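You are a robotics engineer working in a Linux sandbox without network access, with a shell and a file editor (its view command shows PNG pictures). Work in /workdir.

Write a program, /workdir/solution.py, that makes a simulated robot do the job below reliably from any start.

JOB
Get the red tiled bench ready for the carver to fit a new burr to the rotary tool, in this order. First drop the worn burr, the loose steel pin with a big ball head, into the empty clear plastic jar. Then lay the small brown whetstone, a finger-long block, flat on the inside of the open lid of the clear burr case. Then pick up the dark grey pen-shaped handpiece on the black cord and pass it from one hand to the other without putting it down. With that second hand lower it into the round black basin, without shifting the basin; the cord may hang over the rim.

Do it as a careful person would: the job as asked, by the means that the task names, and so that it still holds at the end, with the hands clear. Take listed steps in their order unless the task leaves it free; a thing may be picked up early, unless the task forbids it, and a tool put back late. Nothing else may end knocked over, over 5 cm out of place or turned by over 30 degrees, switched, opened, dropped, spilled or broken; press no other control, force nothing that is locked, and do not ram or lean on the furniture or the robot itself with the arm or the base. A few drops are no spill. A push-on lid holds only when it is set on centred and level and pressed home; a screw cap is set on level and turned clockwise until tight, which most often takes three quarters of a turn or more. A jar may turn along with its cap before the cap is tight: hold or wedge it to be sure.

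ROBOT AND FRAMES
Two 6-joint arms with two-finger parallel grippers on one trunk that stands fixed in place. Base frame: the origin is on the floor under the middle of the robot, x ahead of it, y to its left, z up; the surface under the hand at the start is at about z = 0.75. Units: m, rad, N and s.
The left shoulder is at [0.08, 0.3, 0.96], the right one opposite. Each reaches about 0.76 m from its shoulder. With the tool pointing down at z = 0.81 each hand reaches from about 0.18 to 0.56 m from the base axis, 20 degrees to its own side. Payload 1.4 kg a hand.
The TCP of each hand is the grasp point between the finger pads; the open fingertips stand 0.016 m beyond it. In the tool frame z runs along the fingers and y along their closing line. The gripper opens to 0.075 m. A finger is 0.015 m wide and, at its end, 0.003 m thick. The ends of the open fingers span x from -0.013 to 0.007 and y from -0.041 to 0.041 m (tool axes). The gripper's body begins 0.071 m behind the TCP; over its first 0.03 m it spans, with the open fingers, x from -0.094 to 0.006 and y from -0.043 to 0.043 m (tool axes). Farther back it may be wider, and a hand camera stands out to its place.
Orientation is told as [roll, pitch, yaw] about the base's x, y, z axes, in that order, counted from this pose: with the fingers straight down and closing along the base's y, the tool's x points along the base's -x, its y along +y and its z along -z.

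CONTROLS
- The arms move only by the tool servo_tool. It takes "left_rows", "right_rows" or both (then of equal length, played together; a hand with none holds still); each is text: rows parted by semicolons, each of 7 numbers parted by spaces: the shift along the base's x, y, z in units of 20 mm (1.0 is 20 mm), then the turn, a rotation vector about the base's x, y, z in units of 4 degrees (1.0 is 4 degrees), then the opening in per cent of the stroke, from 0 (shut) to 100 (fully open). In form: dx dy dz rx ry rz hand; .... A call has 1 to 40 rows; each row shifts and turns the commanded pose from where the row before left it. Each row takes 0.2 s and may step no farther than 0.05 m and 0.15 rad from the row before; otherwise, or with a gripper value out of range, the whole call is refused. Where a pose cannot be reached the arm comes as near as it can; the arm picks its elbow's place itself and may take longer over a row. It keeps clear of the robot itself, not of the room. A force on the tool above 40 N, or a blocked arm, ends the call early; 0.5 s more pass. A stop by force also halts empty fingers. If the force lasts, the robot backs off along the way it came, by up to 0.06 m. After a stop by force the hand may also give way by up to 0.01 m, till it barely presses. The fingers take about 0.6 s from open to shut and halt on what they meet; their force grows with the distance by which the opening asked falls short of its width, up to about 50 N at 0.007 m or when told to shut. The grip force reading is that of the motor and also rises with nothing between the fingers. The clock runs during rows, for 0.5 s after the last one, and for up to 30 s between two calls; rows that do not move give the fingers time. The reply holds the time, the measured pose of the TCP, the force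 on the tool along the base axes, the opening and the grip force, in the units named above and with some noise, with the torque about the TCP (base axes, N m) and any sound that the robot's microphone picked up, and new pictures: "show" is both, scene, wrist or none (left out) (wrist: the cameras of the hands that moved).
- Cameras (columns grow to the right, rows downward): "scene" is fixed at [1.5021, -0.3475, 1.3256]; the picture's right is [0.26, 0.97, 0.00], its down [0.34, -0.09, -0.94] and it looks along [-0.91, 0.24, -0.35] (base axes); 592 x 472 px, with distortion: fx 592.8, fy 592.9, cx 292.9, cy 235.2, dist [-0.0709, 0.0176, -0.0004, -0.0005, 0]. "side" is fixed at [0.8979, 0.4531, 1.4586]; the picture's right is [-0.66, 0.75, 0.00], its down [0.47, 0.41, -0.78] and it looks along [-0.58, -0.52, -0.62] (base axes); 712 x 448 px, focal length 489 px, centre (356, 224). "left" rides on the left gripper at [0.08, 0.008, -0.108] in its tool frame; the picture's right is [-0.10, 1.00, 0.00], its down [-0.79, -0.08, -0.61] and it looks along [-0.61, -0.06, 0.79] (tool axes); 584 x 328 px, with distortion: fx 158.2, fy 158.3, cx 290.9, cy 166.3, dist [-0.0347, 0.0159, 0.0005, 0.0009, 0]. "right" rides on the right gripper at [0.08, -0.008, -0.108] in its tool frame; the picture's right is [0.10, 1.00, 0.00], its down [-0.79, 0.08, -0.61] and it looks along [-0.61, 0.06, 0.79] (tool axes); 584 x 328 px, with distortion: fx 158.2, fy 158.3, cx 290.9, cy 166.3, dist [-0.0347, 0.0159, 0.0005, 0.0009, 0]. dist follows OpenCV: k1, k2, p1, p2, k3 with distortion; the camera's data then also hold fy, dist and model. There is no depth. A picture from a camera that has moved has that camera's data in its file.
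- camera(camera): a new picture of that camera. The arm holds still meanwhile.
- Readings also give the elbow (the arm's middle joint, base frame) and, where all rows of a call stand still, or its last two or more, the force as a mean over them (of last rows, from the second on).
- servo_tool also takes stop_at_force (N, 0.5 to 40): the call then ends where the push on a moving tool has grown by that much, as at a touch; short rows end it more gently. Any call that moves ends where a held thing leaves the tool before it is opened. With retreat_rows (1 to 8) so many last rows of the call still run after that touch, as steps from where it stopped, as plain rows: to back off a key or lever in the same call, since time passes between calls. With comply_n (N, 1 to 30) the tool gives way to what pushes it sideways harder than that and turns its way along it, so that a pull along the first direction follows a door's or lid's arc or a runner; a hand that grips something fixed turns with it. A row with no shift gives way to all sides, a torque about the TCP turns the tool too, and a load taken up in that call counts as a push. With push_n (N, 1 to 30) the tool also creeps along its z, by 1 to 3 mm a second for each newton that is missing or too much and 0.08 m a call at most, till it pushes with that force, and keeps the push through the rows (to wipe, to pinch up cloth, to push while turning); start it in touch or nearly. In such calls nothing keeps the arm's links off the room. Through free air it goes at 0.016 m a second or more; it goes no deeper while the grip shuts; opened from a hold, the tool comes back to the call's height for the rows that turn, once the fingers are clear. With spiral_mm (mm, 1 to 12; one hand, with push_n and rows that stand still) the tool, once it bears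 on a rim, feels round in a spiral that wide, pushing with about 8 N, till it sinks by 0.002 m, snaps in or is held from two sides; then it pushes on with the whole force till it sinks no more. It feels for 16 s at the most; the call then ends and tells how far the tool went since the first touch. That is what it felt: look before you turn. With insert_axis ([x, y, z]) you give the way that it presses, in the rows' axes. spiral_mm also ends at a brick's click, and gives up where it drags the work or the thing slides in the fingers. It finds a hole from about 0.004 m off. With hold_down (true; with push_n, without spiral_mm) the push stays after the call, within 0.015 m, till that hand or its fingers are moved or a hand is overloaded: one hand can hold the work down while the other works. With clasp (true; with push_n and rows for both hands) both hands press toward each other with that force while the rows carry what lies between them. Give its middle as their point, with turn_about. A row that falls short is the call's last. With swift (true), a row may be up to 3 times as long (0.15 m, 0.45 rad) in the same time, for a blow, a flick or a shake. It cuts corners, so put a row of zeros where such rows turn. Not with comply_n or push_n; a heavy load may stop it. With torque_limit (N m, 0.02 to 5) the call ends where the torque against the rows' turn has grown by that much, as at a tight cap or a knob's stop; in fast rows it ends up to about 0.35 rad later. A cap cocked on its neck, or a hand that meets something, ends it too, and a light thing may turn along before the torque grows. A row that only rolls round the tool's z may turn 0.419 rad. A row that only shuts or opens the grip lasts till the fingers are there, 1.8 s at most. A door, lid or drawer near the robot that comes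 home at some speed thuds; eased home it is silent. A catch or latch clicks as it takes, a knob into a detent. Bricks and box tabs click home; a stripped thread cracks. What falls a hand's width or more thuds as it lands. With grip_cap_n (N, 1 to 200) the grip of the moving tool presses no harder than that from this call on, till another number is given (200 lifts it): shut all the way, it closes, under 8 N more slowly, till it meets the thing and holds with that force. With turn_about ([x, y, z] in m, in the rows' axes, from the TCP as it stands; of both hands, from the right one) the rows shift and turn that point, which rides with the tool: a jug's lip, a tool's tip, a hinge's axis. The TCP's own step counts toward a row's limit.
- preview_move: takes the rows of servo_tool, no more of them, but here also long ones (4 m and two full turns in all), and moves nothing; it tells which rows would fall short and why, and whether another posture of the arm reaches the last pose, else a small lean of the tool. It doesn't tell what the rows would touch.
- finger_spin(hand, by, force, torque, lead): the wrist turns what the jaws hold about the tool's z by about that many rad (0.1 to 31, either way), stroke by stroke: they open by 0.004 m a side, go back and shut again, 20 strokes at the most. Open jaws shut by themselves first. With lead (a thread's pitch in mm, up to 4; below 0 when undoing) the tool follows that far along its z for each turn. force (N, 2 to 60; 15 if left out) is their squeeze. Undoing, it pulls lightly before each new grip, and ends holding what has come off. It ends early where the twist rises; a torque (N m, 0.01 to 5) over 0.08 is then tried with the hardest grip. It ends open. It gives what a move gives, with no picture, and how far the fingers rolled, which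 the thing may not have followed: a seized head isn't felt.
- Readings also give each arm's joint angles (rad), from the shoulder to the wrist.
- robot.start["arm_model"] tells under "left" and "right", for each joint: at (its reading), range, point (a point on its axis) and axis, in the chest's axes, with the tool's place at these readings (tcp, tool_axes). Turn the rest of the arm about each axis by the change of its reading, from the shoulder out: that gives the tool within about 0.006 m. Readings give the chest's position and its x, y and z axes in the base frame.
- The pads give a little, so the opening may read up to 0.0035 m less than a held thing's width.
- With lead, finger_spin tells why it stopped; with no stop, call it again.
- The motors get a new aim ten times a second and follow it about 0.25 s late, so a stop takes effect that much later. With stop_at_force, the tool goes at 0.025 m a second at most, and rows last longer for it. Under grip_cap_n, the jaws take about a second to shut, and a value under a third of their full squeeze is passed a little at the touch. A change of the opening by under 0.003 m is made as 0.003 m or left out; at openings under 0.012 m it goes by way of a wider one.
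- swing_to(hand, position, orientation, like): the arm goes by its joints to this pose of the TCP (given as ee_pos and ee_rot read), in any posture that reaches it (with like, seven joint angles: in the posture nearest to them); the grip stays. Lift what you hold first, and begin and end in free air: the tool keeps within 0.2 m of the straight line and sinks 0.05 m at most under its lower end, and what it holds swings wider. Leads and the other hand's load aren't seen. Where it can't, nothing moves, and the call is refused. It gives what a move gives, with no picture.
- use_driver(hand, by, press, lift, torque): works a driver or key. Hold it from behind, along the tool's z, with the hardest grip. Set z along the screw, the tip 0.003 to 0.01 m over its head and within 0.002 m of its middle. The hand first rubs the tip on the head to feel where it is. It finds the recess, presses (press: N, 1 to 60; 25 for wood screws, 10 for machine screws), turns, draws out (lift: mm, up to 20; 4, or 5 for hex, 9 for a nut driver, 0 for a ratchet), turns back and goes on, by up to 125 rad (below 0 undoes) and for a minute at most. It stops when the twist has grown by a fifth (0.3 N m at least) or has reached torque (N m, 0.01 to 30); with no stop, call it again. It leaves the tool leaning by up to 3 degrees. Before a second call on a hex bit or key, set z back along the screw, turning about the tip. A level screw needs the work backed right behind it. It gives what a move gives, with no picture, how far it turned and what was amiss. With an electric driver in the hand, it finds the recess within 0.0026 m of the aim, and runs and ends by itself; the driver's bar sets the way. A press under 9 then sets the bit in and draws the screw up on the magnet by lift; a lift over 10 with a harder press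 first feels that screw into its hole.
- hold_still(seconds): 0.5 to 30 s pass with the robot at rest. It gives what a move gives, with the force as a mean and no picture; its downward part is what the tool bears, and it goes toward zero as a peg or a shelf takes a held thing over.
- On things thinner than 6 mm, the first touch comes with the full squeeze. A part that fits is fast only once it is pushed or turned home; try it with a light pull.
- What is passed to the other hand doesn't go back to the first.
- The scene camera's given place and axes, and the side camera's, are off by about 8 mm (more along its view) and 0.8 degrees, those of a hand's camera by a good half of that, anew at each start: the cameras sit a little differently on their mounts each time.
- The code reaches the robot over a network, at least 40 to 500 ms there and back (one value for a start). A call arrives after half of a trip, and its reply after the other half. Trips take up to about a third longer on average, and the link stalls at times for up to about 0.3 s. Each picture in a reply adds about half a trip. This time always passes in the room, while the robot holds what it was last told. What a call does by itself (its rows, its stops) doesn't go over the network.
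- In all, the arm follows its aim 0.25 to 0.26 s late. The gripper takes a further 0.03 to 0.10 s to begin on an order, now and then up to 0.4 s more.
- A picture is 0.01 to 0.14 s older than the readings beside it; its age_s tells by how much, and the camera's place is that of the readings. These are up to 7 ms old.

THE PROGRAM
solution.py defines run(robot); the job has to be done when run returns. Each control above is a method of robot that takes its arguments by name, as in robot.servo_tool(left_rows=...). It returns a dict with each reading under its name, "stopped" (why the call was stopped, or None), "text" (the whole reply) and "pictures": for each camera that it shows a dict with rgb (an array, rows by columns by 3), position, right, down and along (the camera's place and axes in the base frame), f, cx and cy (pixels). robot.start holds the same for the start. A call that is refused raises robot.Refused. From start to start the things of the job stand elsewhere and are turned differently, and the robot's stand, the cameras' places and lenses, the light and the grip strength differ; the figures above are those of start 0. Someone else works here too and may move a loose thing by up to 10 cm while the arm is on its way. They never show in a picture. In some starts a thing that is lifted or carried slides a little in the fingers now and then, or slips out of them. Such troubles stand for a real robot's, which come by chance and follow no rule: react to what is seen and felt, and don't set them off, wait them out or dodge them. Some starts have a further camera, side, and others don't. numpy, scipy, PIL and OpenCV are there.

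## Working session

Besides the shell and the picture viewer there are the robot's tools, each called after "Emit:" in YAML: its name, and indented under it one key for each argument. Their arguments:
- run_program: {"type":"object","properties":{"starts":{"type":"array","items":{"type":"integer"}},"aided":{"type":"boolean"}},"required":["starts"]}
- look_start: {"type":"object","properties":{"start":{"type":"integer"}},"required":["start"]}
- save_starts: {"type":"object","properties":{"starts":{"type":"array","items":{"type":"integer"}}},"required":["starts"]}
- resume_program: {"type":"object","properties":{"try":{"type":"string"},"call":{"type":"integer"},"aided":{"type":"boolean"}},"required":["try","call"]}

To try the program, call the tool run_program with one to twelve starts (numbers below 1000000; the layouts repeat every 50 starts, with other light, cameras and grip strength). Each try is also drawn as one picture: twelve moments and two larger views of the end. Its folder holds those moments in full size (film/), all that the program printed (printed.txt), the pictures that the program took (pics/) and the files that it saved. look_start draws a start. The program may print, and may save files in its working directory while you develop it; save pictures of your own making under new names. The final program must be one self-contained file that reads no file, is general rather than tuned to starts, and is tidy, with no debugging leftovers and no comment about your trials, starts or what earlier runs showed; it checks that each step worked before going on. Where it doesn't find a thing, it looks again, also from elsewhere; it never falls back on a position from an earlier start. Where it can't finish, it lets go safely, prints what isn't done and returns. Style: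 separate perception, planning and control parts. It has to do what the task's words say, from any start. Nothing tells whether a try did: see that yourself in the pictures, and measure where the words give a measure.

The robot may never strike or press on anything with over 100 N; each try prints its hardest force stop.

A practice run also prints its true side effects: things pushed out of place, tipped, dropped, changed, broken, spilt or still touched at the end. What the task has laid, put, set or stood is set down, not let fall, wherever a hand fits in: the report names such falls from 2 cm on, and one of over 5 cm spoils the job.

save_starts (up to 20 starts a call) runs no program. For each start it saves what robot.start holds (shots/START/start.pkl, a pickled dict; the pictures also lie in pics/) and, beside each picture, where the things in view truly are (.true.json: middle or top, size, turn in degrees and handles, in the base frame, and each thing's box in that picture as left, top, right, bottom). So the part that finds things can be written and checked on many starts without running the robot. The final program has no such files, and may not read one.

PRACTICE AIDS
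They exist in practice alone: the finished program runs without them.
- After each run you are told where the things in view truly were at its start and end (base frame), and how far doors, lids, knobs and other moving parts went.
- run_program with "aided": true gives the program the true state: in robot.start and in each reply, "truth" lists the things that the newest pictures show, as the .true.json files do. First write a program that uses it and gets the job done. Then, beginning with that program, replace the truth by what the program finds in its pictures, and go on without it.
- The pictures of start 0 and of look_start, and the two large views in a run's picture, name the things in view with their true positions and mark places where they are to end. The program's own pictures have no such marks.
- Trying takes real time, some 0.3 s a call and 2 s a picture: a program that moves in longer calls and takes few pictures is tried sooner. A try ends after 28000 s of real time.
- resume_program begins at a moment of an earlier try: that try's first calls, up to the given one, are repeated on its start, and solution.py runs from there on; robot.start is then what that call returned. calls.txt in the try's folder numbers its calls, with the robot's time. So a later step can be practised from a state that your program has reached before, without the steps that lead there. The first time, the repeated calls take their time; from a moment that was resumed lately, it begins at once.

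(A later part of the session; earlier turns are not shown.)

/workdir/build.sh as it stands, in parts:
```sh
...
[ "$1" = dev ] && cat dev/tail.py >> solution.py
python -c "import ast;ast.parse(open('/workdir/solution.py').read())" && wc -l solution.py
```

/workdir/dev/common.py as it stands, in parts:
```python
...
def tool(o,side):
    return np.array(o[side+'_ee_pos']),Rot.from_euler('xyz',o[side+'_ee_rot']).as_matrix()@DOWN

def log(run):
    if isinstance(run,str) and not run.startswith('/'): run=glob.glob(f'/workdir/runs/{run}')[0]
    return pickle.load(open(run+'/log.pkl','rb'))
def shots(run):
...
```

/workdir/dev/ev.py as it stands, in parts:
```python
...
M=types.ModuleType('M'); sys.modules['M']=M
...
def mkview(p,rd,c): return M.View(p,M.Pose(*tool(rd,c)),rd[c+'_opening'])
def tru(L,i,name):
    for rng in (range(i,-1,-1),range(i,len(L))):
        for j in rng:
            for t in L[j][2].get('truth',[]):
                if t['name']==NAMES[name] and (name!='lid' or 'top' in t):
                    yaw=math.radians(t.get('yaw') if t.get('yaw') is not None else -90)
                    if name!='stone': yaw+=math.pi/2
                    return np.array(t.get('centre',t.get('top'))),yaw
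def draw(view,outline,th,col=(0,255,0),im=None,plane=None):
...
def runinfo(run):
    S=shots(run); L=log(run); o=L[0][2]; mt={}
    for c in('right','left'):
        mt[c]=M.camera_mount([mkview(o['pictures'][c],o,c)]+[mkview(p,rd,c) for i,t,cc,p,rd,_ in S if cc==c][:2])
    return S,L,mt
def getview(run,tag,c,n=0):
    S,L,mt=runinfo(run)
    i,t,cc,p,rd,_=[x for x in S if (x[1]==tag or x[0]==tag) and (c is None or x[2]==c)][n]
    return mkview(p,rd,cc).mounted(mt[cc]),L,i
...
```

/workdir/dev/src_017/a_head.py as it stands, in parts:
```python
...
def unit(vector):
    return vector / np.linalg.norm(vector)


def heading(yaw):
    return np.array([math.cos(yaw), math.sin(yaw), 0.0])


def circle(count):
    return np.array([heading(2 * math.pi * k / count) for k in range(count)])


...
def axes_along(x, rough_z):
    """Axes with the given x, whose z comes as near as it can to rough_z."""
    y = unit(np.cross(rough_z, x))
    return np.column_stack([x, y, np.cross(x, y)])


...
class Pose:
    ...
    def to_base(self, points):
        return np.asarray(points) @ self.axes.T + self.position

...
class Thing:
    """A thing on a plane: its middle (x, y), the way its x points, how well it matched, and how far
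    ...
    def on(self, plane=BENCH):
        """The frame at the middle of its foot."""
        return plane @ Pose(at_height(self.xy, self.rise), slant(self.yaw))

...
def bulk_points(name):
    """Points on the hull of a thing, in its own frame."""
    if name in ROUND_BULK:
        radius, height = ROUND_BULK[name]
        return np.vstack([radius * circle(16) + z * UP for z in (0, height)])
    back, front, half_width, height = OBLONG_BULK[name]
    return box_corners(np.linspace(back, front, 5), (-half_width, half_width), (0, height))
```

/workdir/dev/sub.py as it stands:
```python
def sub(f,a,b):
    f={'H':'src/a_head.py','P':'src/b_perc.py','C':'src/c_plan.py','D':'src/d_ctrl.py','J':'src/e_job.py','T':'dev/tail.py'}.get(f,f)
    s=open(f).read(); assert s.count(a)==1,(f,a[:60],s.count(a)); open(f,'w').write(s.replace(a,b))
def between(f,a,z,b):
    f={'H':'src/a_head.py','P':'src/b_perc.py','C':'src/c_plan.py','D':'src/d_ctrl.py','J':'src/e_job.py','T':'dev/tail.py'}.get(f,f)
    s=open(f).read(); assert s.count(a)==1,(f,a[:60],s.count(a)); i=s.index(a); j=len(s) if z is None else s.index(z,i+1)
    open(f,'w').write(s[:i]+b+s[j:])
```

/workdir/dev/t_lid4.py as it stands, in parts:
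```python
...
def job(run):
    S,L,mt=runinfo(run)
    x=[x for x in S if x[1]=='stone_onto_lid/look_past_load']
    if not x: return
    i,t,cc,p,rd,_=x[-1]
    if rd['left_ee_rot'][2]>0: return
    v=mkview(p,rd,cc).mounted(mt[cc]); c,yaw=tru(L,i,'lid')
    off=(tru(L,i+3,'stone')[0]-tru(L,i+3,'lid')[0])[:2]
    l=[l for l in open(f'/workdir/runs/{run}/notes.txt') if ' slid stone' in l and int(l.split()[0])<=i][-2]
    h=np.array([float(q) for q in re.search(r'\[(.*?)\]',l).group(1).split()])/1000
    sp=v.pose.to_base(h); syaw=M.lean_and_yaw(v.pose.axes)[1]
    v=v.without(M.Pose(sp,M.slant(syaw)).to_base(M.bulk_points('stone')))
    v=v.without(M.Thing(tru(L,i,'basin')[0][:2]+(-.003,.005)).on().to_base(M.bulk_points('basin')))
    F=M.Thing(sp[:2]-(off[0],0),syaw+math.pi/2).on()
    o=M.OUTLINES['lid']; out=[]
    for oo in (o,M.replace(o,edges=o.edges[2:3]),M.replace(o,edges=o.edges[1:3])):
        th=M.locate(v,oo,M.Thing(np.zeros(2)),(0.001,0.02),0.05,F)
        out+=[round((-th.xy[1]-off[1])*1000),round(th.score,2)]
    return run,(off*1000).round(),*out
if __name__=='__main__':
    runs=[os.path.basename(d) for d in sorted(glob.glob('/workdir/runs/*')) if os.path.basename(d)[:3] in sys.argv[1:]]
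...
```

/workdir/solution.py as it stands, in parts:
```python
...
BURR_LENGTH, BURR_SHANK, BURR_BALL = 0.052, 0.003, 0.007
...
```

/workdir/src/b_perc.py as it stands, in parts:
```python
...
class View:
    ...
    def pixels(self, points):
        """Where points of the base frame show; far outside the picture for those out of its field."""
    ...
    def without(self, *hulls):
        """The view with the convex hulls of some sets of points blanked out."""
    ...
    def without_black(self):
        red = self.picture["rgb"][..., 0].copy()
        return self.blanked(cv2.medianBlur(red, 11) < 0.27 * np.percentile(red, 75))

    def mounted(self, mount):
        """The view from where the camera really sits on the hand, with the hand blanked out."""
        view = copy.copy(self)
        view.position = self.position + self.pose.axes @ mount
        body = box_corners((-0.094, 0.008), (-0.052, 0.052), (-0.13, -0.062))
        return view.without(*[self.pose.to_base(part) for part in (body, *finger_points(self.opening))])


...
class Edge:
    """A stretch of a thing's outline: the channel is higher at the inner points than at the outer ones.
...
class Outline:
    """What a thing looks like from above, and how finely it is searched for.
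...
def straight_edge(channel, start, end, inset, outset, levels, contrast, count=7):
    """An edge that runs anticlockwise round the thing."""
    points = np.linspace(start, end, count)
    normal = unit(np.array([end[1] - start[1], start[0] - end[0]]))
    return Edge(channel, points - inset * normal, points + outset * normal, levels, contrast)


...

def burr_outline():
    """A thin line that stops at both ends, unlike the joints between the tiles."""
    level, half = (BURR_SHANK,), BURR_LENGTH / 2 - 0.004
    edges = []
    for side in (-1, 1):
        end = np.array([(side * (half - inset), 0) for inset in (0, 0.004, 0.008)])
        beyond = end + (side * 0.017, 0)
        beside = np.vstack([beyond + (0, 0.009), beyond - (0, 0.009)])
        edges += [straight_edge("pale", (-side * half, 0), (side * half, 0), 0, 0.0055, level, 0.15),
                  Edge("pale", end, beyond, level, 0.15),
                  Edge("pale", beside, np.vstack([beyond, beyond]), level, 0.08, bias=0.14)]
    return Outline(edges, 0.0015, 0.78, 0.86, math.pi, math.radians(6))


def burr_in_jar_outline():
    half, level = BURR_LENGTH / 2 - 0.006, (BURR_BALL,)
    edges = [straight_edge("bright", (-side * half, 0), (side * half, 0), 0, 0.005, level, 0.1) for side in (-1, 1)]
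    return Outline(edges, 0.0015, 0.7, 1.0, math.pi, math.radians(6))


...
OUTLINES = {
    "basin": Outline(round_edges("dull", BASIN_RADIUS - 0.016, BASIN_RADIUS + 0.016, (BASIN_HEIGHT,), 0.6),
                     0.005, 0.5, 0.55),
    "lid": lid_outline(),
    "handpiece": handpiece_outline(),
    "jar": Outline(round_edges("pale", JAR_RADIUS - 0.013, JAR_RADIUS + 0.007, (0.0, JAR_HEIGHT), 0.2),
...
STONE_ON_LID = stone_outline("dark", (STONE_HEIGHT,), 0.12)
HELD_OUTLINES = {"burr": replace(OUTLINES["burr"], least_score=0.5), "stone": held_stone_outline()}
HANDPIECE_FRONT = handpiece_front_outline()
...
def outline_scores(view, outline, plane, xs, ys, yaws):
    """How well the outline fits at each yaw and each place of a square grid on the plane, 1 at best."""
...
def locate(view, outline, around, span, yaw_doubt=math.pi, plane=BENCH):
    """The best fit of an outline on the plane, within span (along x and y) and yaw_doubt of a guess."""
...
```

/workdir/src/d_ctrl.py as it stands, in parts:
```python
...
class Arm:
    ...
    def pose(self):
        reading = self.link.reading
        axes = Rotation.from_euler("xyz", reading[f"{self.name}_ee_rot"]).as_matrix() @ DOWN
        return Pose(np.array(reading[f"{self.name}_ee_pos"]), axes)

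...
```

```bash
cd /workdir/dev; cat > t_f.py <<'E'
from ev import *
import cv2
ims=[]
for run,i,name in [('018_start4',56,'burr'),('018_start4',62,'burr'),('018_start8',216,'handpiece'),('018_start8',218,'handpiece'),('018_start17',209,'handpiece'),('018_start17',222,'handpiece')]:
    v,L,i=getview(run,i,None)
    c,yaw=tru(L,i,name)
    im=draw(v,M.OUTLINES[name],M.Thing(c[:2],yaw))
    ims.append(im)
cv2.imwrite('g1.png',np.vstack([np.hstack(ims[k:k+2]) for k in (0,2,4)])[...,::-1])
L=log('018_start17')
for i in range(204,226):
    n,k,o=L[i]
    b=[t for t in o.get('truth',[]) if t['name']=='black rubber basin' and 'top' in t]
    print(i,k['tag'][-40:],o.get('left_ee_pos'),np.degrees(o.get('left_ee_rot',[0,0,0])).round(),o.get('left_wrist_force'),b and b[0]['top'])
E
python t_f.py
```

```text
204 handpiece_into_basin/find/spot None [0. 0. 0.] None [0.52, 0.02, 0.754]
205 handpiece_into_basin None [0. 0. 0.] None [0.52, 0.02, 0.754]
206 handpiece_into_basin/pick/find/spot [0.3742, -0.1743, 0.9164] [-22. -14.   2.] [-2.0, 3.5, -0.7] [0.52, 0.02, 0.754]
207 handpiece_into_basin/pick/find/spot None [0. 0. 0.] None [0.52, 0.02, 0.754]
208 ndpiece_into_basin/pick/home_in/approach [0.3587, -0.1933, 0.8366] [-18.  -0.  33.] [3.7, -6.1, 1.4] [0.52, 0.02, 0.754]
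209 handpiece_into_basin/pick/home_in None [0. 0. 0.] None [0.52, 0.02, 0.754]
210 handpiece_into_basin/pick [0.3576, -0.1931, 0.8345] [-18.  -0.  33.] [-3.6, 4.0, 0.5] [0.52, 0.02, 0.754]
211 handpiece_into_basin/pick [0.3575, -0.1904, 0.8161] [-16.   0.  32.] [-1.6, 1.7, 0.5] [0.52, 0.02, 0.754]
212 handpiece_into_basin/pick [0.3616, -0.1887, 0.8132] [-16.  -0.  32.] [-4.6, 5.7, 0.1] [0.52, 0.02, 0.754]
213 handpiece_into_basin/pick [0.3616, -0.1886, 0.8134] [-16.  -0.  32.] [-2.5, 2.5, 0.3] [0.52, 0.02, 0.754]
214 handpiece_into_basin/pick/feel_down [0.3622, -0.1907, 0.7825] [-16.  -0.  32.] [-1.2, 0.4, 1.4] [0.52, 0.02, 0.754]
215 handpiece_into_basin/pick/feel_down [0.3613, -0.1892, 0.7775] [-16.  -0.  32.] [-0.8, 0.4, 0.8] [0.52, 0.02, 0.754]
216 handpiece_into_basin/pick/feel_down [0.3612, -0.1892, 0.7775] [-16.  -0.  32.] [0.9, -1.2, 2.2] [0.52, 0.02, 0.754]
217 handpiece_into_basin/pick/feel_down [0.3612, -0.1891, 0.7773] [-16.   0.  32.] [1.1, -2.1, 3.5] [0.52, 0.02, 0.754]
218 handpiece_into_basin/pick/feel_down [0.3613, -0.1891, 0.7774] [-16.   0.  32.] [1.4, -1.4, 2.9] [0.52, 0.02, 0.754]
219 handpiece_into_basin/pick None [0. 0. 0.] None [0.52, 0.02, 0.754]
220 handpiece_into_basin/pick/close_on [0.3625, -0.1905, 0.777] [-17.   0.  32.] [1.7, -3.3, 2.1] [0.52, 0.02, 0.754]
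221 handpiece_into_basin/pick [0.3536, -0.1782, 0.7801] [-13.   1.  32.] [-0.1, -3.0, -4.1] [0.52, 0.02, 0.754]
222 handpiece_into_basin/pick/look_past_load None [0. 0. 0.] None [0.52, 0.02, 0.754]
223 handpiece_into_basin/home_in/approach [0.5192, 0.033, 0.9136] [-15. -20.  -1.] [4.2, -2.7, -0.8] [0.544, 0.027, 0.754]
224 dpiece_into_basin/home_in/look_past_load None [0. 0. 0.] None [0.544, 0.027, 0.754]
225 handpiece_into_basin/home_in/approach [0.5449, 0.0367, 0.9227] [-16. -21.  -1.] [0.9, -1.0, -0.5] [0.544, 0.027, 0.754]
```

View /workdir/dev/g1.png

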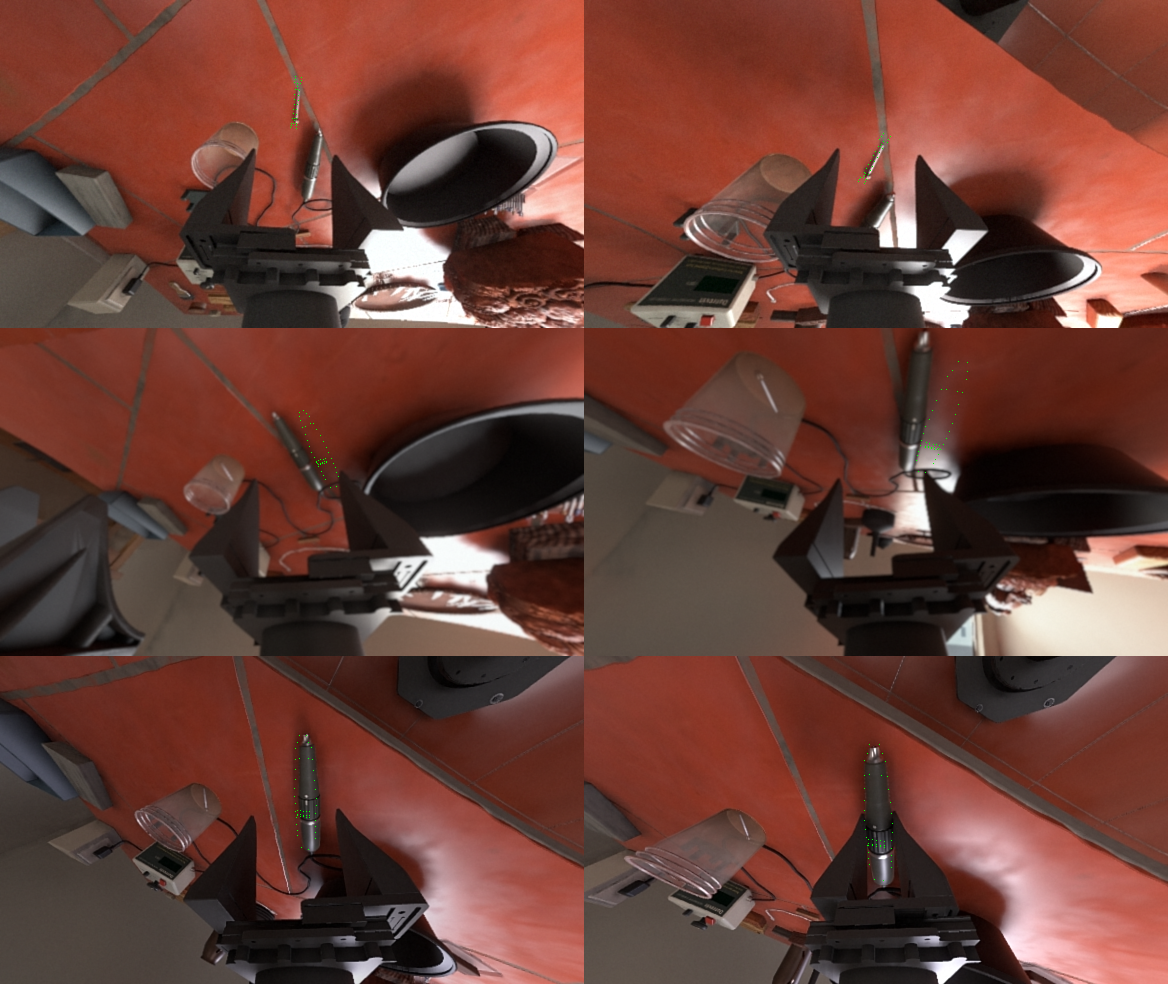

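```bash
cd /workdir/dev; cat > t_f2.py <<'E'
from ev import *
import cv2
from dataclasses import replace
ims=[]
O=M.OUTLINES['burr']
for i in (58,60,62,92):
    v,L,i=getview('018_start4',i,None)
    c,yaw=tru(L,i,'burr')
    t=M.locate(v,O,M.Thing(c[:2],yaw),0.008,0.15)
    f=M.locate(v,O,M.Thing(np.array([0.4,-0.203])),0.02)
    parts=lambda th:[round(float(M.outline_scores(v,replace(O,edges=[e]),M.BENCH,th.xy[0]+np.array([0,.0005]),th.xy[1]+np.array([0,.0005]),[th.yaw])[0,0,0]),2) for e in O.edges]
    print(i,'true',t.xy.round(3),round(t.score,2),parts(t),'false',f.xy.round(3),round(f.score,2),parts(f))
    im=v.picture['rgb'].copy()
    u,w=v.pixels(np.array([0.41,-0.2,0.75])).astype(int)
    big=cv2.resize(im,None,fx=4,fy=4,interpolation=cv2.INTER_CUBIC)
    for e in O.edges:
        for P,col in((e.inner,(0,255,0)),(e.outer,(0,0,255))):
            for a,b in v.pixels(f.on().to_base(np.c_[P,np.full(len(P),0.003)])): cv2.circle(big,(int(4*a+1.5),int(4*b+1.5)),1,col,-1)
    big=cv2.copyMakeBorder(big,300,300,300,300,0)
    ims.append(big[4*w+300-240:4*w+300+240,4*u+300-140:4*u+300+140])
cv2.imwrite('g1.png',np.hstack(ims)[...,::-1])
E
python t_f2.py; ls ../runs/018_start17/film; sed -n '220,226p' ../runs/018_start17/calls.txt | cut -c1-200
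```

```text
58 true [ 0.425 -0.196] 0.78 [0.65, 1.0, 0.98, 0.64, 0.91, 0.83] false [ 0.399 -0.201] 0.89 [0.79, 1.0, 0.98, 0.79, 1.0, 0.96]
60 true [ 0.432 -0.198] 0.79 [0.9, 0.96, 1.0, 0.94, 0.98, 0.49] false [ 0.4   -0.203] 0.89 [0.74, 1.0, 1.0, 0.88, 0.98, 0.94]
62 true [ 0.427 -0.199] 0.86 [0.93, 0.99, 0.99, 0.96, 0.98, 0.7] false [ 0.414 -0.201] 0.89 [0.81, 1.0, 0.95, 0.84, 0.96, 0.92]
92 true [ 0.429 -0.197] 0.82 [0.88, 0.99, 0.98, 0.97, 0.97, 0.61] false [ 0.393 -0.205] 0.89 [0.93, 1.0, 0.93, 0.73, 1.0, 0.98]
00_0s.png
01_24s.png
02_50s.png
03_71s.png
04_95s.png
05_118s.png
06_145s.png
07_179s.png
08_224s.png
09_279s.png
10_331s.png
11_410s.png
220 368.9 s servo_tool
221 370.9 s servo_tool
222 371.2 s camera
223 375.6 s servo_tool
224 375.9 s camera
225 378.0 s servo_tool
226 378.2 s camera
```

View /workdir/dev/g1.png

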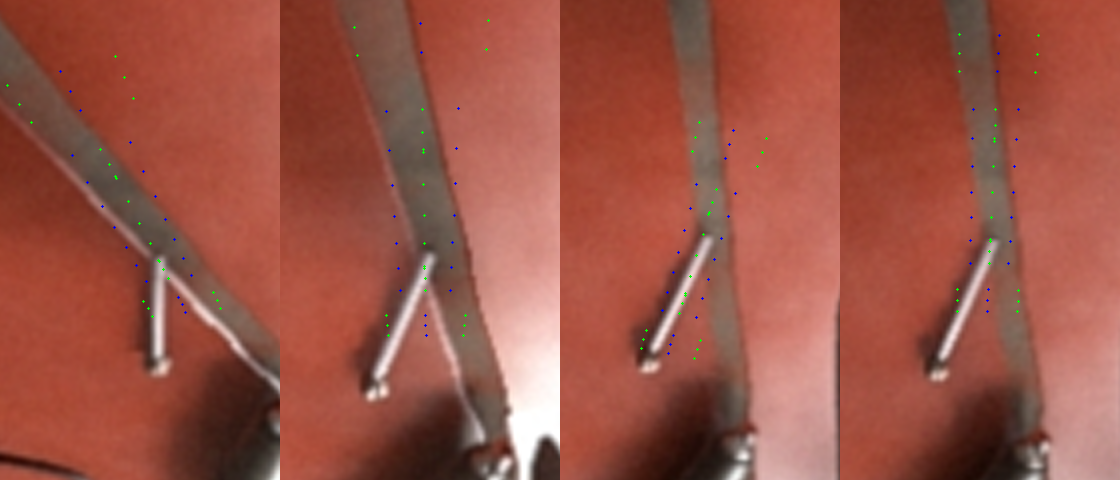

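```bash
cd /workdir/dev; cat > t_b3.py <<'E'
from ev import *
import os,glob,sys,pickle
from dataclasses import replace
from multiprocessing import Pool
O=M.OUTLINES['burr']
half=M.BURR_LENGTH/2-0.004
def withb(gap,con,lf,ch='bright'):
    es=[replace(M.straight_edge(ch,(-s*half,0),(s*half,0),0,gap,(M.BURR_SHANK,),con),least_fit=lf) for s in(-1,1)]
    return replace(O,edges=O.edges+es)
V={'old':O,'b4':withb(0.004,0.15,0.3),'b4n':withb(0.004,0.15,0.0),'b45':withb(0.0045,0.2,0.2),'p35':withb(0.0035,0.15,-1,'pale')}
def one(run):
    out=[]
    try: S,L,mt=runinfo(run)
    except Exception as e: return out
    for i,t,cc,p,rd,_ in S:
        if cc!='right' or 'burr_into_jar/pick' not in t or not t.endswith(('spot','home_in')): continue
        tr=tru(L,i,'burr')
        if tr[0][2]>0.756 or tr[0][2]<0.7: continue
        v=mkview(p,rd,cc).mounted(mt[cc])
        others={n:tru(L,i,n) for n in('jar','handpiece','basin')}
        v=v.without(*[M.Thing(o[0][:2],o[1]).on().to_base(M.bulk_points(n)) for n,o in others.items()])
        r={}
        for k,o in V.items():
            a=M.locate(v,o,M.Thing(tr[0][:2],tr[1]),0.015 if '018_start4' not in run else 0.008,0.15)
            # best elsewhere
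            yaws=np.radians(np.arange(-90,90,6)); xs=tr[0][0]+np.arange(-0.1,0.1,0.0015); ys=tr[0][1]+np.arange(-0.1,0.1,0.0015)
            sc=M.outline_scores(v.without_black(),o,M.BENCH,xs,ys,yaws).max(0)
            d=np.hypot(*np.meshgrid(xs-a.xy[0],ys-a.xy[1],indexing='ij'))
            r[k]=(a.score,sc[d>0.018].max())
        out.append((run,i,r))
    return out
if __name__=='__main__':
    runs=[os.path.basename(p) for p in sorted(glob.glob('/workdir/runs/01[1-8]_*')) if os.path.exists(p+'/log.pkl')]
    with Pool(os.cpu_count()) as P: R=sum(P.map(one,runs),[])
    print(len(R))
    for k in V:
        A=np.array([r[k] for run,i,r in R if '018_start4' not in run]); B=np.array([r[k] for run,i,r in R if '018_start4' in run][2:])
        print(k,'true',np.percentile(A[:,0],[0,2,10,50]).round(2),'false',np.percentile(A[:,1],[50,90,100]).round(2),'margin',np.percentile(A[:,0]-A[:,1],[0,2,10]).round(2),'joint',B.mean(0).round(2),(B[:,0]-B[:,1]).min().round(2))
E
nproc; time python t_b3.py
```

```text
2
128
old true [0.9  0.97 0.98 0.99] false [0.74 0.79 0.83] margin [0.1  0.16 0.19] joint [0.82 0.86] -0.1
b4 true [0.91 0.97 0.98 0.99] false [0.62 0.69 0.71] margin [0.2  0.28 0.3 ] joint [0.75 0.72] -0.04
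b4n true [0.91 0.97 0.98 0.99] false [0.62 0.69 0.71] margin [0.2  0.28 0.3 ] joint [0.75 0.71] -0.02
b45 true [0.91 0.97 0.98 0.99] false [0.63 0.68 0.7 ] margin [0.21 0.29 0.31] joint [0.77 0.73] -0.07
p35 true [0.87 0.97 0.98 0.98] false [0.61 0.67 0.7 ] margin [0.2  0.27 0.31] joint [0.75 0.72] -0.11
real	1m38.983s
user	2m32.102s
sys	0m19.508s
```

```bash
cd /workdir/dev; python - <<'E'
s=open('t_b3.py').read()
a=s.index("V={'old'"); b=s.index('def one')
s=s[:a]+'''def variant(endch,beside,lf=0.0,gap=0.004,con=0.15):
    lv=(M.BURR_SHANK,); es=[]
    for side in(-1,1):
        end=np.array([(side*(half-i),0) for i in(0,0.004,0.008)]); beyond=end+(side*0.017,0)
        bes=np.vstack([beyond+(0,0.009),beyond-(0,0.009)])
        es+=[M.straight_edge('pale',(-side*half,0),(side*half,0),0,0.0055,lv,0.15),replace(M.straight_edge('bright',(-side*half,0),(side*half,0),0,gap,lv,con),least_fit=lf)]
        es+=[M.Edge(c,end,beyond,lv,0.15) for c in endch]
        if beside is not None: es.append(M.Edge('pale',bes,np.vstack([beyond,beyond]),lv,0.08,bias=0.14,least_fit=beside))
    return replace(O,edges=es)
V={'A':variant(['bright'],None),'B':variant(['bright'],0.6),'C':variant(['pale'],0.7),'D':variant(['pale','bright'],None),'E':variant(['pale'],None)}
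'''+s[b:]
open('t_b3.py','w').write(s)
E
time python t_b3.py
```

```text
128
A true [0.94 0.99 1.   1.  ] false [0.67 0.72 0.78] margin [0.21 0.26 0.28] joint [0.99 0.8 ] 0.12
B true [0.9  0.92 0.98 0.99] false [0.66 0.69 0.73] margin [0.18 0.22 0.29] joint [0.84 0.78] 0.0
C true [0.91 0.97 0.98 0.99] false [0.68 0.72 0.74] margin [0.19 0.25 0.27] joint [0.87 0.76] -0.02
D true [0.95 0.99 1.   1.  ] false [0.69 0.73 0.75] margin [0.2  0.25 0.27] joint [0.97 0.78] 0.03
E true [0.95 1.   1.   1.  ] false [0.69 0.73 0.76] margin [0.22 0.25 0.27] joint [0.97 0.76] 0.03
real	1m37.112s
user	2m29.014s
sys	0m17.751s
```

```bash
cd /workdir/dev; cat > t_b4.py <<'E'
from t_b3 import *
V={'old':O,'A':variant(['bright'],None),'D':variant(['pale','bright'],None)}
def one(run):
    try: S,L,mt=runinfo(run)
    except Exception as e: return None
    res={k:[] for k in V}
    for i,t,cc,p,rd,_ in [s for s in S if s[2]=='right' and s[1].startswith('survey')][:4]:
        tr=tru(L,i,'burr')
        v=mkview(p,rd,cc).mounted(mt[cc])
        others={n:tru(L,i,n) for n in('jar','handpiece','basin','lid')}
        v=v.without(*[M.Thing(o[0][:2],o[1]).on().to_base(M.bulk_points(n)) for n,o in others.items()]).without_black()
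        for k,o in V.items():
            a=M.locate(v,o,M.Thing(tr[0][:2],tr[1]),0.025,0.2)
            yaws=np.radians(np.arange(-90,90,6)); xs=np.arange(0.23,0.57,0.0015); ys=np.arange(max(-0.53,v.position[1]-0.28),v.position[1]+0.28,0.0015)
            sc=M.outline_scores(v,o,M.BENCH,xs,ys,yaws).max(0)
            d=np.hypot(*np.meshgrid(xs-a.xy[0],ys-a.xy[1],indexing='ij'))
            res[k].append((a.score,sc[d>0.025].max()))
    return run,res
if __name__=='__main__':
    runs=[os.path.basename(p) for p in sorted(glob.glob('/workdir/runs/01[2-8]_*')) if os.path.exists(p+'/log.pkl')]
    with Pool(2) as P: R=[r for r in P.map(one,runs) if r]
    for k in V:
        A=np.array([np.max(r[k],0) for run,r in R]); allv=np.vstack([r[k] for run,r in R])
        print(k,len(A),'best true',np.percentile(A[:,0],[0,5,20,50]).round(2),'false',np.percentile(A[:,1],[50,90,100]).round(2),'share sure',(allv[:,0]>0.86).mean().round(2))
E
time python t_b4.py
```

```text
old 49 best true [0.84 0.87 0.97 0.98] false [0.82 0.93 0.97] share sure 0.48
A 49 best true [0.9  0.9  0.97 0.99] false [0.77 0.83 0.88] share sure 0.54
D 49 best true [0.88 0.89 0.98 0.99] false [0.76 0.83 0.9 ] share sure 0.54
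real	2m55.403s
user	4m44.775s
sys	0m15.887s
```

```bash
cd /workdir/dev; cat > t_b5.py <<'E'
from t_b3 import *
V={'old':O,'A':variant(['bright'],None)}
def one(run):
    try: S,L,mt=runinfo(run)
    except Exception as e: return []
    out=[]
    notes=[l for l in open(f'/workdir/runs/{run}/notes.txt') if ' slid burr' in l]
    row={k:[] for k in V}
    for l in notes:
        i=int(l.split()[0]); pos=np.array([float(x) for x in l[l.index('[')+1:l.index(']')].split()])/1000
        v,L,i=getview(run,i,None)
        # held axes: from the grasp
        g=[j for j in range(i,0,-1) if L[j][1]['tag'].endswith('close_on')][0]
        tp=M.Pose(*tool(L[g][2],'right')); c,yaw=tru(L,g,'burr')
        x=M.heading(yaw)@tp.axes; x[1]=0; x=M.unit(x); x*=-np.sign(x[0])
        ax=M.axes_along(x,np.array([0,0,-1.]))
        held=M.Pose(np.array([0.002,0,0.016]),ax)
        for k,o in V.items():
            m=M.locate(v,o,M.Thing(np.zeros(2)),(0.02,0.001),0.05,v.pose@held)
            row[k].append(f'{m.xy[0]*1000:4.0f}:{m.score:.2f}')
    return run,row
if __name__=='__main__':
    runs=[os.path.basename(p) for p in sorted(glob.glob('/workdir/runs/01[67]_*')) if os.path.exists(p+'/log.pkl')]
    with Pool(2) as P:
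        for run,row in P.map(one,runs): print(run[4:],' | '.join(' '.join(row[k][:4]) for k in V))
E
time python t_b5.py
```

```text
start0    2:0.52    2:0.50    7:0.45 |    2:0.49    2:0.49    7:0.40
start10   -3:0.54   -1:0.51   -2:0.51 |   -1:0.52   -1:0.51   -2:0.48
start2   -0:0.52   -1:0.52   -0:0.50 |    0:0.49   -1:0.49   -1:0.48
start26   -1:0.52   -1:0.50    1:0.49 |   -0:0.49   -1:0.49   -5:0.46
start3   -1:0.52   -3:0.52   -3:0.49 |   -1:0.49   -0:0.49    2:0.49
start32   -3:0.55   -3:0.54    0:0.51 |   -4:0.54   -4:0.54    1:0.48
start57    0:0.53    1:0.52    2:0.50 |    0:0.49    0:0.49    2:0.48
start6   -4:0.55   -4:0.54   -6:0.51 |   -4:0.54   -4:0.54   -0:0.49
start20   -1:0.52    0:0.52   -1:0.50 |   -0:0.49   -0:0.49   -1:0.48
start22    2:0.52    2:0.50   -2:0.48 |    2:0.49    3:0.49    3:0.48
start52   -1:0.52    0:0.51    1:0.51 |   -0:0.49   -0:0.49    1:0.49
start56   -4:0.55   -3:0.54    1:0.50 |   -4:0.54   -4:0.54    1:0.49
start6   -3:0.55   -3:0.54   -9:0.51 |   -4:0.54   -4:0.53    0:0.49
start69    1:0.52    1:0.52    1:0.50 |    1:0.49    1:0.49    2:0.48
start74   -4:0.55   -6:0.53   -3:0.54   -2:0.54 |   -5:0.54   -5:0.54   -5:0.54   -4:0.54
start77    1:0.52   -1:0.54   -2:0.50 |    1:0.49   -0:0.52    2:0.48
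real	0m14.822s
user	0m20.767s
sys	0m5.599s
```

```bash
cd /workdir; python - <<'E'
import sys; sys.path.insert(0,'dev')
from sub import *
between('P','def burr_outline():','def burr_in_jar_outline','''def burr_outline():
    """A thin line that is brighter than the joints between the tiles, and that stops at both ends."""
    level, half = (BURR_SHANK,), BURR_LENGTH / 2 - 0.004
    edges = []
    for side in (-1, 1):
        line = (-side * half, 0), (side * half, 0)
        end = np.array([(side * (half - inset), 0) for inset in (0, 0.004, 0.008)])
        edges += [straight_edge("pale", *line, 0, 0.0055, level, 0.15),
                  replace(straight_edge("bright", *line, 0, 0.004, level, 0.15), least_fit=0.0),
                  Edge("bright", end, end + (side * 0.017, 0), level, 0.15)]
    return Outline(edges, 0.0015, 0.8, 0.86, math.pi, math.radians(6))


''')
sub('P','replace(OUTLINES["burr"], least_score=0.5)','replace(OUTLINES["burr"], least_score=0.48)')
E
sed -n '/^def burr_outline/,/^def stone_outline/p' src/b_perc.py
cd dev; python - <<'E'
from common import *
L=log('018_start17')
print(L[223][1]['left_rows'].replace(';','\n'))
open('/workdir/solution.py','w').write('''
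import numpy as np, cv2
ROWS=%r
def run(robot):
    rows=ROWS.split(';')
    for k in range(0,len(rows),2):
        o=robot.servo_tool(left_rows=';'.join(rows[k:k+2]),show='scene',grip_cap_n=200)
        T={t['name']:t for t in o.get('truth',[]) if 'top' not in t}
        print(k,o['left_ee_pos'],np.degrees(o['left_ee_rot']).round(),[T.get(n,{}).get('centre') for n in('rotary handpiece','black rubber basin')])
'''%L[223][1]['left_rows'])
E
```

```text
def burr_outline():
    """A thin line that is brighter than the joints between the tiles, and that stops at both ends."""
    level, half = (BURR_SHANK,), BURR_LENGTH / 2 - 0.004
    edges = []
    for side in (-1, 1):
        line = (-side * half, 0), (side * half, 0)
        end = np.array([(side * (half - inset), 0) for inset in (0, 0.004, 0.008)])
        edges += [straight_edge("pale", *line, 0, 0.0055, level, 0.15),
                  replace(straight_edge("bright", *line, 0, 0.004, level, 0.15), least_fit=0.0),
                  Edge("bright", end, end + (side * 0.017, 0), level, 0.15)]
    return Outline(edges, 0.0015, 0.8, 0.86, math.pi, math.radians(6))


def burr_in_jar_outline():
    half, level = BURR_LENGTH / 2 - 0.006, (BURR_BALL,)
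    edges = [straight_edge("bright", (-side * half, 0), (side * half, 0), 0, 0.005, level, 0.1) for side in (-1, 1)]
    return Outline(edges, 0.0015, 0.7, 1.0, math.pi, math.radians(6))


def stone_outline(channel, levels, contrast):
-0.0563 0.0408 1.0990 -0.1083 -0.0683 -0.0436 0.0000
-0.0563 0.0408 1.0990 -0.1081 -0.0687 -0.0435 0.0000
-0.0563 0.0408 1.0990 -0.1079 -0.0690 -0.0434 0.0000
-0.0563 0.0408 1.0990 -0.1077 -0.0693 -0.0433 0.0000
-0.0563 0.0408 1.0990 -0.1076 -0.0697 -0.0432 0.0000
0.7094 0.8734 0.0894 0.2799 -0.3380 -0.6648 0.0000
0.7094 0.8734 0.0894 0.2880 -0.3295 -0.6656 0.0000
0.7094 0.8734 0.0894 0.2961 -0.3209 -0.6662 0.0000
0.7094 0.8734 0.0894 0.0249 -0.4942 -0.6723 0.0000
0.7094 0.8734 0.0894 0.0413 -0.4993 -0.6676 0.0000
0.7094 0.8734 0.0894 0.0575 -0.5044 -0.6626 0.0000
0.7094 0.8734 0.0894 0.0737 -0.5094 -0.6571 0.0000
0.7094 0.8734 0.0894 0.0897 -0.5144 -0.6512 0.0000
0.7094 0.8734 0.0894 0.1056 -0.5192 -0.6448 0.0000
0.7094 0.8734 0.0894 0.1214 -0.5240 -0.6381 0.0000
0.7094 0.8734 0.0894 0.1370 -0.5288 -0.6309 0.0000
0.7094 0.8734 0.0894 0.1524 -0.5334 -0.6234 0.0000
0.0000 0.0000 0.0000 0.0000 0.0000 0.0000 0.0000
```

Emit:
resume_program:
  try: "018_start17"
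  call: 222
  aided: true

```text
start 17: the program ran to its end; ended at 383 s after 9 calls; force stops 0; side effects: collet ring is still touched; picture: runs/019_start17/film.png
truly, at the start (base frame, m): round burr middle [0.406, -0.17, 0.753], turned -90.0 degrees; plastic jar top [0.5, -0.35, 0.753], turned -90.0 degrees; small whetstone middle [0.365, 0.289, 0.757], turned 88.0 degrees; burr case lid top [0.513, 0.23, 0.754], turned -90.0 degrees; rotary handpiece middle [0.54, -0.21, 0.763], turned -90.0 degrees; black rubber basin top [0.52, 0.02, 0.754], turned -90.0 degrees; glue bottle middle [0.45, 0.45, 0.799], turned -90.0 degrees; burr case lid middle [0.513, 0.23, 0.753], turned to 180.0 degrees (shut 0.0, open 180.0); plastic jar middle [0.5, -0.35, 0.797], turned -90.0 degrees; marking scriber middle [0.38, 0.533, 0.759], turned -90.0 degrees; drum burr middle [0.593, 0.279, 0.772], turned -90.0 degrees; flame burr middle [0.59, 0.256, 0.77], turned -90.0 degrees; cone burr middle [0.593, 0.262, 0.772], turned -90.0 degrees; drum burr middle [0.59, 0.25, 0.77], turned -90.0 degrees; burr rack middle [0.58, 0.23, 0.762], turned to 38.7 degrees (shut 0.0, open 75.0); ball burr middle [0.589, 0.244, 0.769], turned -90.0 degrees
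truly, at the end (base frame, m): round burr middle [0.494, -0.348, 0.757], turned -87.0 degrees; plastic jar top [0.499, -0.35, 0.753], turned -90.0 degrees; small whetstone middle [0.513, 0.233, 0.761], turned 91.0 degrees; burr case lid top [0.512, 0.23, 0.754], turned -90.0 degrees; rotary handpiece middle [0.534, 0.022, 0.909], turned -92.0 degrees; black rubber basin top [0.544, 0.028, 0.754], turned -72.0 degrees; collet ring middle [0.535, 0.022, 0.909], turned to -0.0 degrees (shut 0.0, open 60.0); black rubber basin middle [0.544, 0.028, 0.786], turned -72.0 degrees; needle burr middle [0.592, 0.181, 0.772], turned -90.0 degrees; ball burr middle [0.591, 0.187, 0.771], turned -90.0 degrees; drum burr middle [0.588, 0.192, 0.769], turned -89.0 degrees; flame burr middle [0.592, 0.198, 0.772], turned -90.0 degrees; plastic jar middle [0.499, -0.35, 0.797], turned -90.0 degrees; drum burr middle [0.592, 0.221, 0.772], turned -90.0 degrees; flame burr middle [0.589, 0.227, 0.77], turned -90.0 degrees; burr case lid middle [0.511, 0.23, 0.753], turned to 180.0 degrees (shut 0.0, open 180.0)
truly, parts that move: burr case lid turns from 0 (shut) to 180 (open) degrees: 180 at the start, 180 to 180 on the way, 180 at the end; burr rack turns from 0 (shut) to 75 (open) degrees: 38.7 at the start, 38.3 to 38.7 on the way, 38.3 at the end; collet ring turns from 0 (shut) to 60 (open) degrees: 0 at the start, 0 to 0.3 on the way, -0 at the end; power switch turns from -14 (shut) to 14 (open) degrees: -14 at the start, -14 to -14 on the way, -14 at the end; burr case lid turns from 0 (shut) to 180 (open) degrees: 180 at the start, 180 to 180 on the way, 180 at the end
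0 [0.3524, -0.1773, 0.8262] [-14.   1.  32.] [[0.365, -0.177, 0.81], [0.52, 0.02, 0.786]]
2 [0.3506, -0.175, 0.8628] [-13.   1.  31.] [[0.363, -0.174, 0.847], [0.52, 0.02, 0.786]]
4 [0.3633, -0.1615, 0.8939] [-15.  -1.  28.] [[0.374, -0.164, 0.879], [0.52, 0.02, 0.786]]
6 [0.3908, -0.1246, 0.8982] [-14.  -4.  23.] [[0.403, -0.128, 0.885], [0.52, 0.02, 0.786]]
8 [0.4189, -0.0906, 0.9028] [-15.  -7.  17.] [[0.433, -0.096, 0.892], [0.52, 0.02, 0.786]]
10 [0.4443, -0.0574, 0.9057] [-15. -10.  12.] [[0.46, -0.064, 0.897], [0.521, 0.02, 0.786]]
12 [0.4718, -0.0233, 0.9064] [-16. -13.   6.] [[0.488, -0.031, 0.9], [0.533, 0.024, 0.786]]
14 [0.5013, 0.0134, 0.9085] [-15. -17.   1.] [[0.519, 0.005, 0.904], [0.544, 0.028, 0.786]]
16 [0.5171, 0.0314, 0.9116] [-15. -19.  -1.] [[0.534, 0.022, 0.909], [0.544, 0.028, 0.786]]
```

```bash
cd /workdir/runs/019_start17; ls pics | grep png | tr '\n' ' '; python - <<'E'
import cv2,glob,numpy as np
f=sorted(glob.glob('pics/*scene.png'))[-6:-2]
print(f)
ims=[cv2.resize(cv2.imread(x)[160:400,140:440],None,fx=2,fy=2,interpolation=cv2.INTER_CUBIC) for x in f]
cv2.imwrite('/workdir/dev/g1.png',np.vstack([np.hstack(ims[:2]),np.hstack(ims[2:])]))
E
```

```text
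261_left.png 263_scene.png 264_scene.png 265_scene.png 266_scene.png 267_scene.png 268_scene.png 269_scene.png 270_scene.png 271_scene.png ['pics/266_scene.png', 'pics/267_scene.png', 'pics/268_scene.png', 'pics/269_scene.png']
```

View /workdir/dev/g1.png

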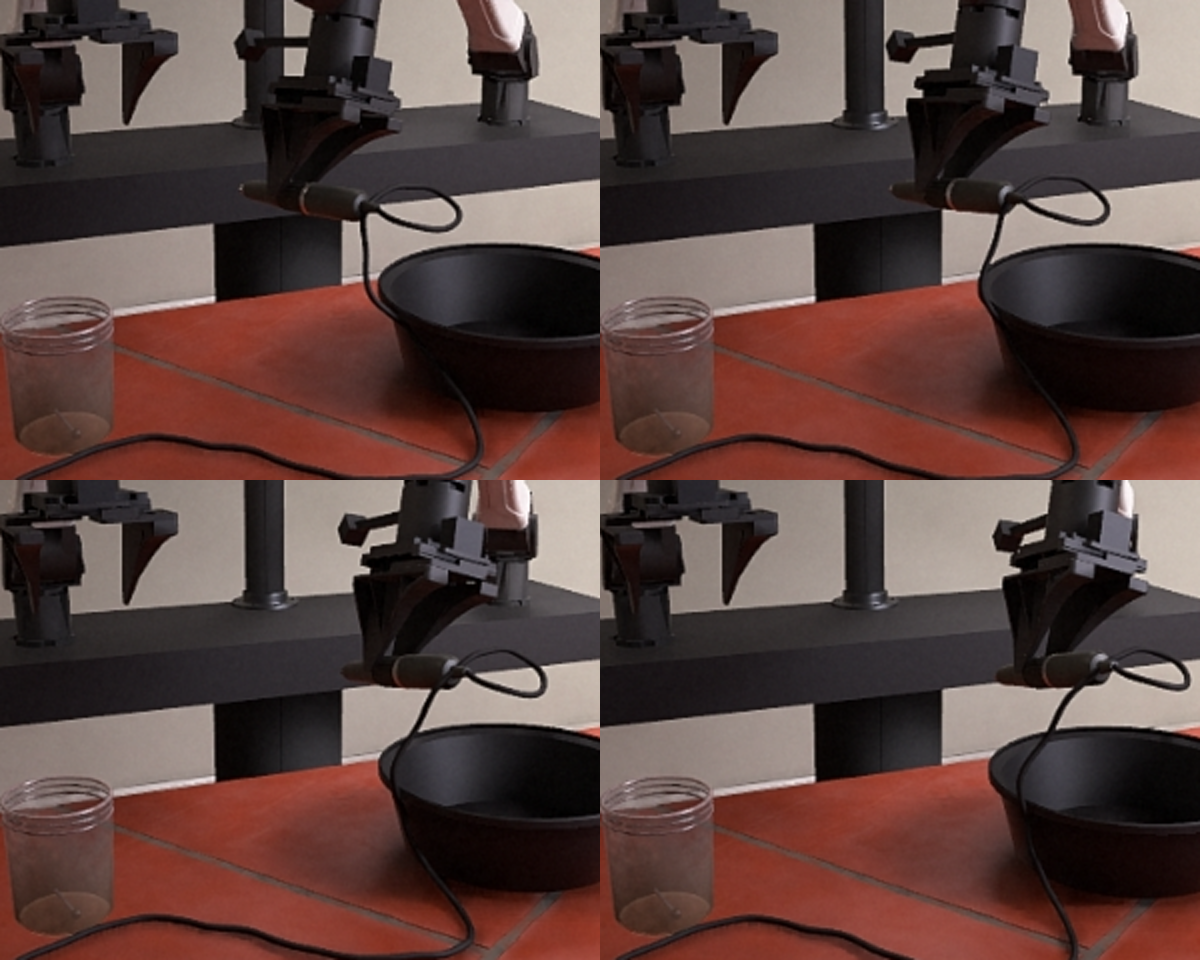

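```bash
cd /workdir/dev; cat > t_bas.py <<'E'
from common import *
import glob,os,sys
for p in sorted(glob.glob('/workdir/runs/'+sys.argv[1]+'_*')):
    if not os.path.exists(p+'/log.pkl'): continue
    run=os.path.basename(p); L=log(run)
    last=None; ev=[]; offer=None; hp=None; b0=None
    for i,(n,k,o) in enumerate(L):
        for t in o.get('truth',[]):
            if t['name']=='black rubber basin' and 'top' in t:
                c=np.array(t['top'][:2]); b0=c if b0 is None else b0
                if last is not None and np.linalg.norm(c-last)>0.0005: ev.append((i,k['tag'].split('/',1)[-1][:22],((c-last)*1000).round().astype(int).tolist()))
                last=c
            if t['name']=='rotary handpiece': hp=t['centre']
        if k.get('tag','').endswith('leave_handpiece_to/release') and offer is None: offer=hp
    print(run,None if offer is None else (np.array(offer)-[*b0,0.75]).round(2).tolist(),ev if ev else '')
E
python t_bas.py '01[1-7]' | cut -c1-200
```

```text
011_start14 [-0.01, -0.19, 0.13] 
011_start15 None 
011_start16 [0.01, -0.23, 0.14] 
011_start17 [-0.08, -0.18, 0.12] 
011_start18 [-0.11, -0.19, 0.12] 
011_start7 None 
012_start14 [-0.01, -0.19, 0.13] 
012_start15 [-0.04, -0.19, 0.13] 
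012_start19 [-0.13, -0.18, 0.12] 
012_start20 [-0.05, -0.19, 0.12] 
012_start21 [-0.06, -0.19, 0.12] 
012_start23 [-0.09, -0.18, 0.12] 
012_start33 [-0.05, -0.2, 0.12] 
012_start7 [-0.08, -0.17, 0.12] 
013_start24 [-0.13, -0.18, 0.12] 
013_start25 [-0.01, -0.22, 0.13] 
013_start26 [-0.04, -0.21, 0.14] [(161, 'handpiece_into_basin', [1, 2]), (162, 'feel_down', [1, 0]), (167, 'feel_down', [-1, 0]), (174, 'handpiece_into_basin', [-4, -1])]
013_start27 [-0.04, -0.17, 0.12] 
013_start28 [-0.05, -0.19, 0.11] 
013_start29 [-0.04, -0.21, 0.12] 
013_start30 [-0.03, -0.17, 0.13] [(133, 'handpiece_into_basin', [3, 18]), (134, 'handpiece_into_basin', [0, -1]), (135, 'handpiece_into_basin', [1, 5])]
013_start31 [-0.04, -0.19, 0.12] [(141, 'feel_down', [0, 1]), (142, 'feel_down', [1, 0])]
013_start32 [-0.07, -0.17, 0.11] [(272, 'handpiece_into_basin', [2, 11]), (273, 'feel_down', [0, 2]), (283, 'handpiece_into_basin', [-1, 0])]
013_start34 [0.0, -0.18, 0.12] 
014_start26 [-0.08, -0.2, 0.14] 
014_start30 [-0.06, -0.19, 0.13] 
014_start32 [-0.12, -0.22, 0.11] 
015_start15 [-0.02, -0.2, 0.13] 
015_start20 [-0.03, -0.21, 0.13] [(143, 'feel_down', [0, 1]), (144, 'feel_down', [1, 0])]
015_start22 [-0.02, -0.2, 0.11] 
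015_start26 [-0.16, -0.2, 0.13] 
015_start30 [-0.03, -0.19, 0.12] 
015_start32 [-0.05, -0.17, 0.1] 
015_start35 [-0.09, -0.18, 0.11] 
015_start7 [-0.07, -0.17, 0.11] 
016_start0 [-0.05, -0.19, 0.12] 
016_start10 [0.03, -0.23, 0.12] 
016_start2 [-0.01, -0.2, 0.12] 
016_start26 [-0.02, -0.22, 0.13] 
016_start3 [-0.07, -0.2, 0.12] 
016_start32 [-0.04, -0.17, 0.1] 
016_start57 [-0.05, -0.17, 0.12] 
016_start6 [-0.01, -0.2, 0.12] [(165, 'release', [0, -1]), (166, 'handpiece_into_basin', [-18, -4]), (167, 'handpiece_into_basin', [-1, -1])]
017_start20 [-0.01, -0.21, 0.13] 
017_start22 [0.01, -0.2, 0.11] 
017_start52 [-0.01, -0.2, 0.13] 
017_start56 [-0.01, -0.2, 0.12] 
017_start6 [-0.01, -0.2, 0.13] 
017_start69 [-0.09, -0.18, 0.12] 
017_start74 [-0.07, -0.16, 0.11] 
017_start77 [0.01, -0.2, 0.12] 
```

```bash
cd /workdir; cat > solution.py <<'E'
import numpy as np
def run(robot):
    def go(row,n):
        o=robot.servo_tool(left_rows=';'.join([row]*n+['0 0 0 0 0 0 0']),show='scene',grip_cap_n=200)
        T={t['name']:t for t in o.get('truth',[]) if 'top' not in t}
        print(o['left_ee_pos'],np.degrees(o['left_ee_rot']).round(),[T.get(n,{}).get('centre') for n in('rotary handpiece','black rubber basin')])
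    go('0 0 1.1 0 -0.1 0 0',4)
    go('0 0 1.1 0 -0.4 -2 0',4) if False else go('0 0 0.6 0 -0.2 -1 0',8)
    go('0.68 0.89 -0.1 0 -0.25 0 0',12)
    go('0 0 -0.5 0 0 0 0',3)
E
```

```text
(no output)
```

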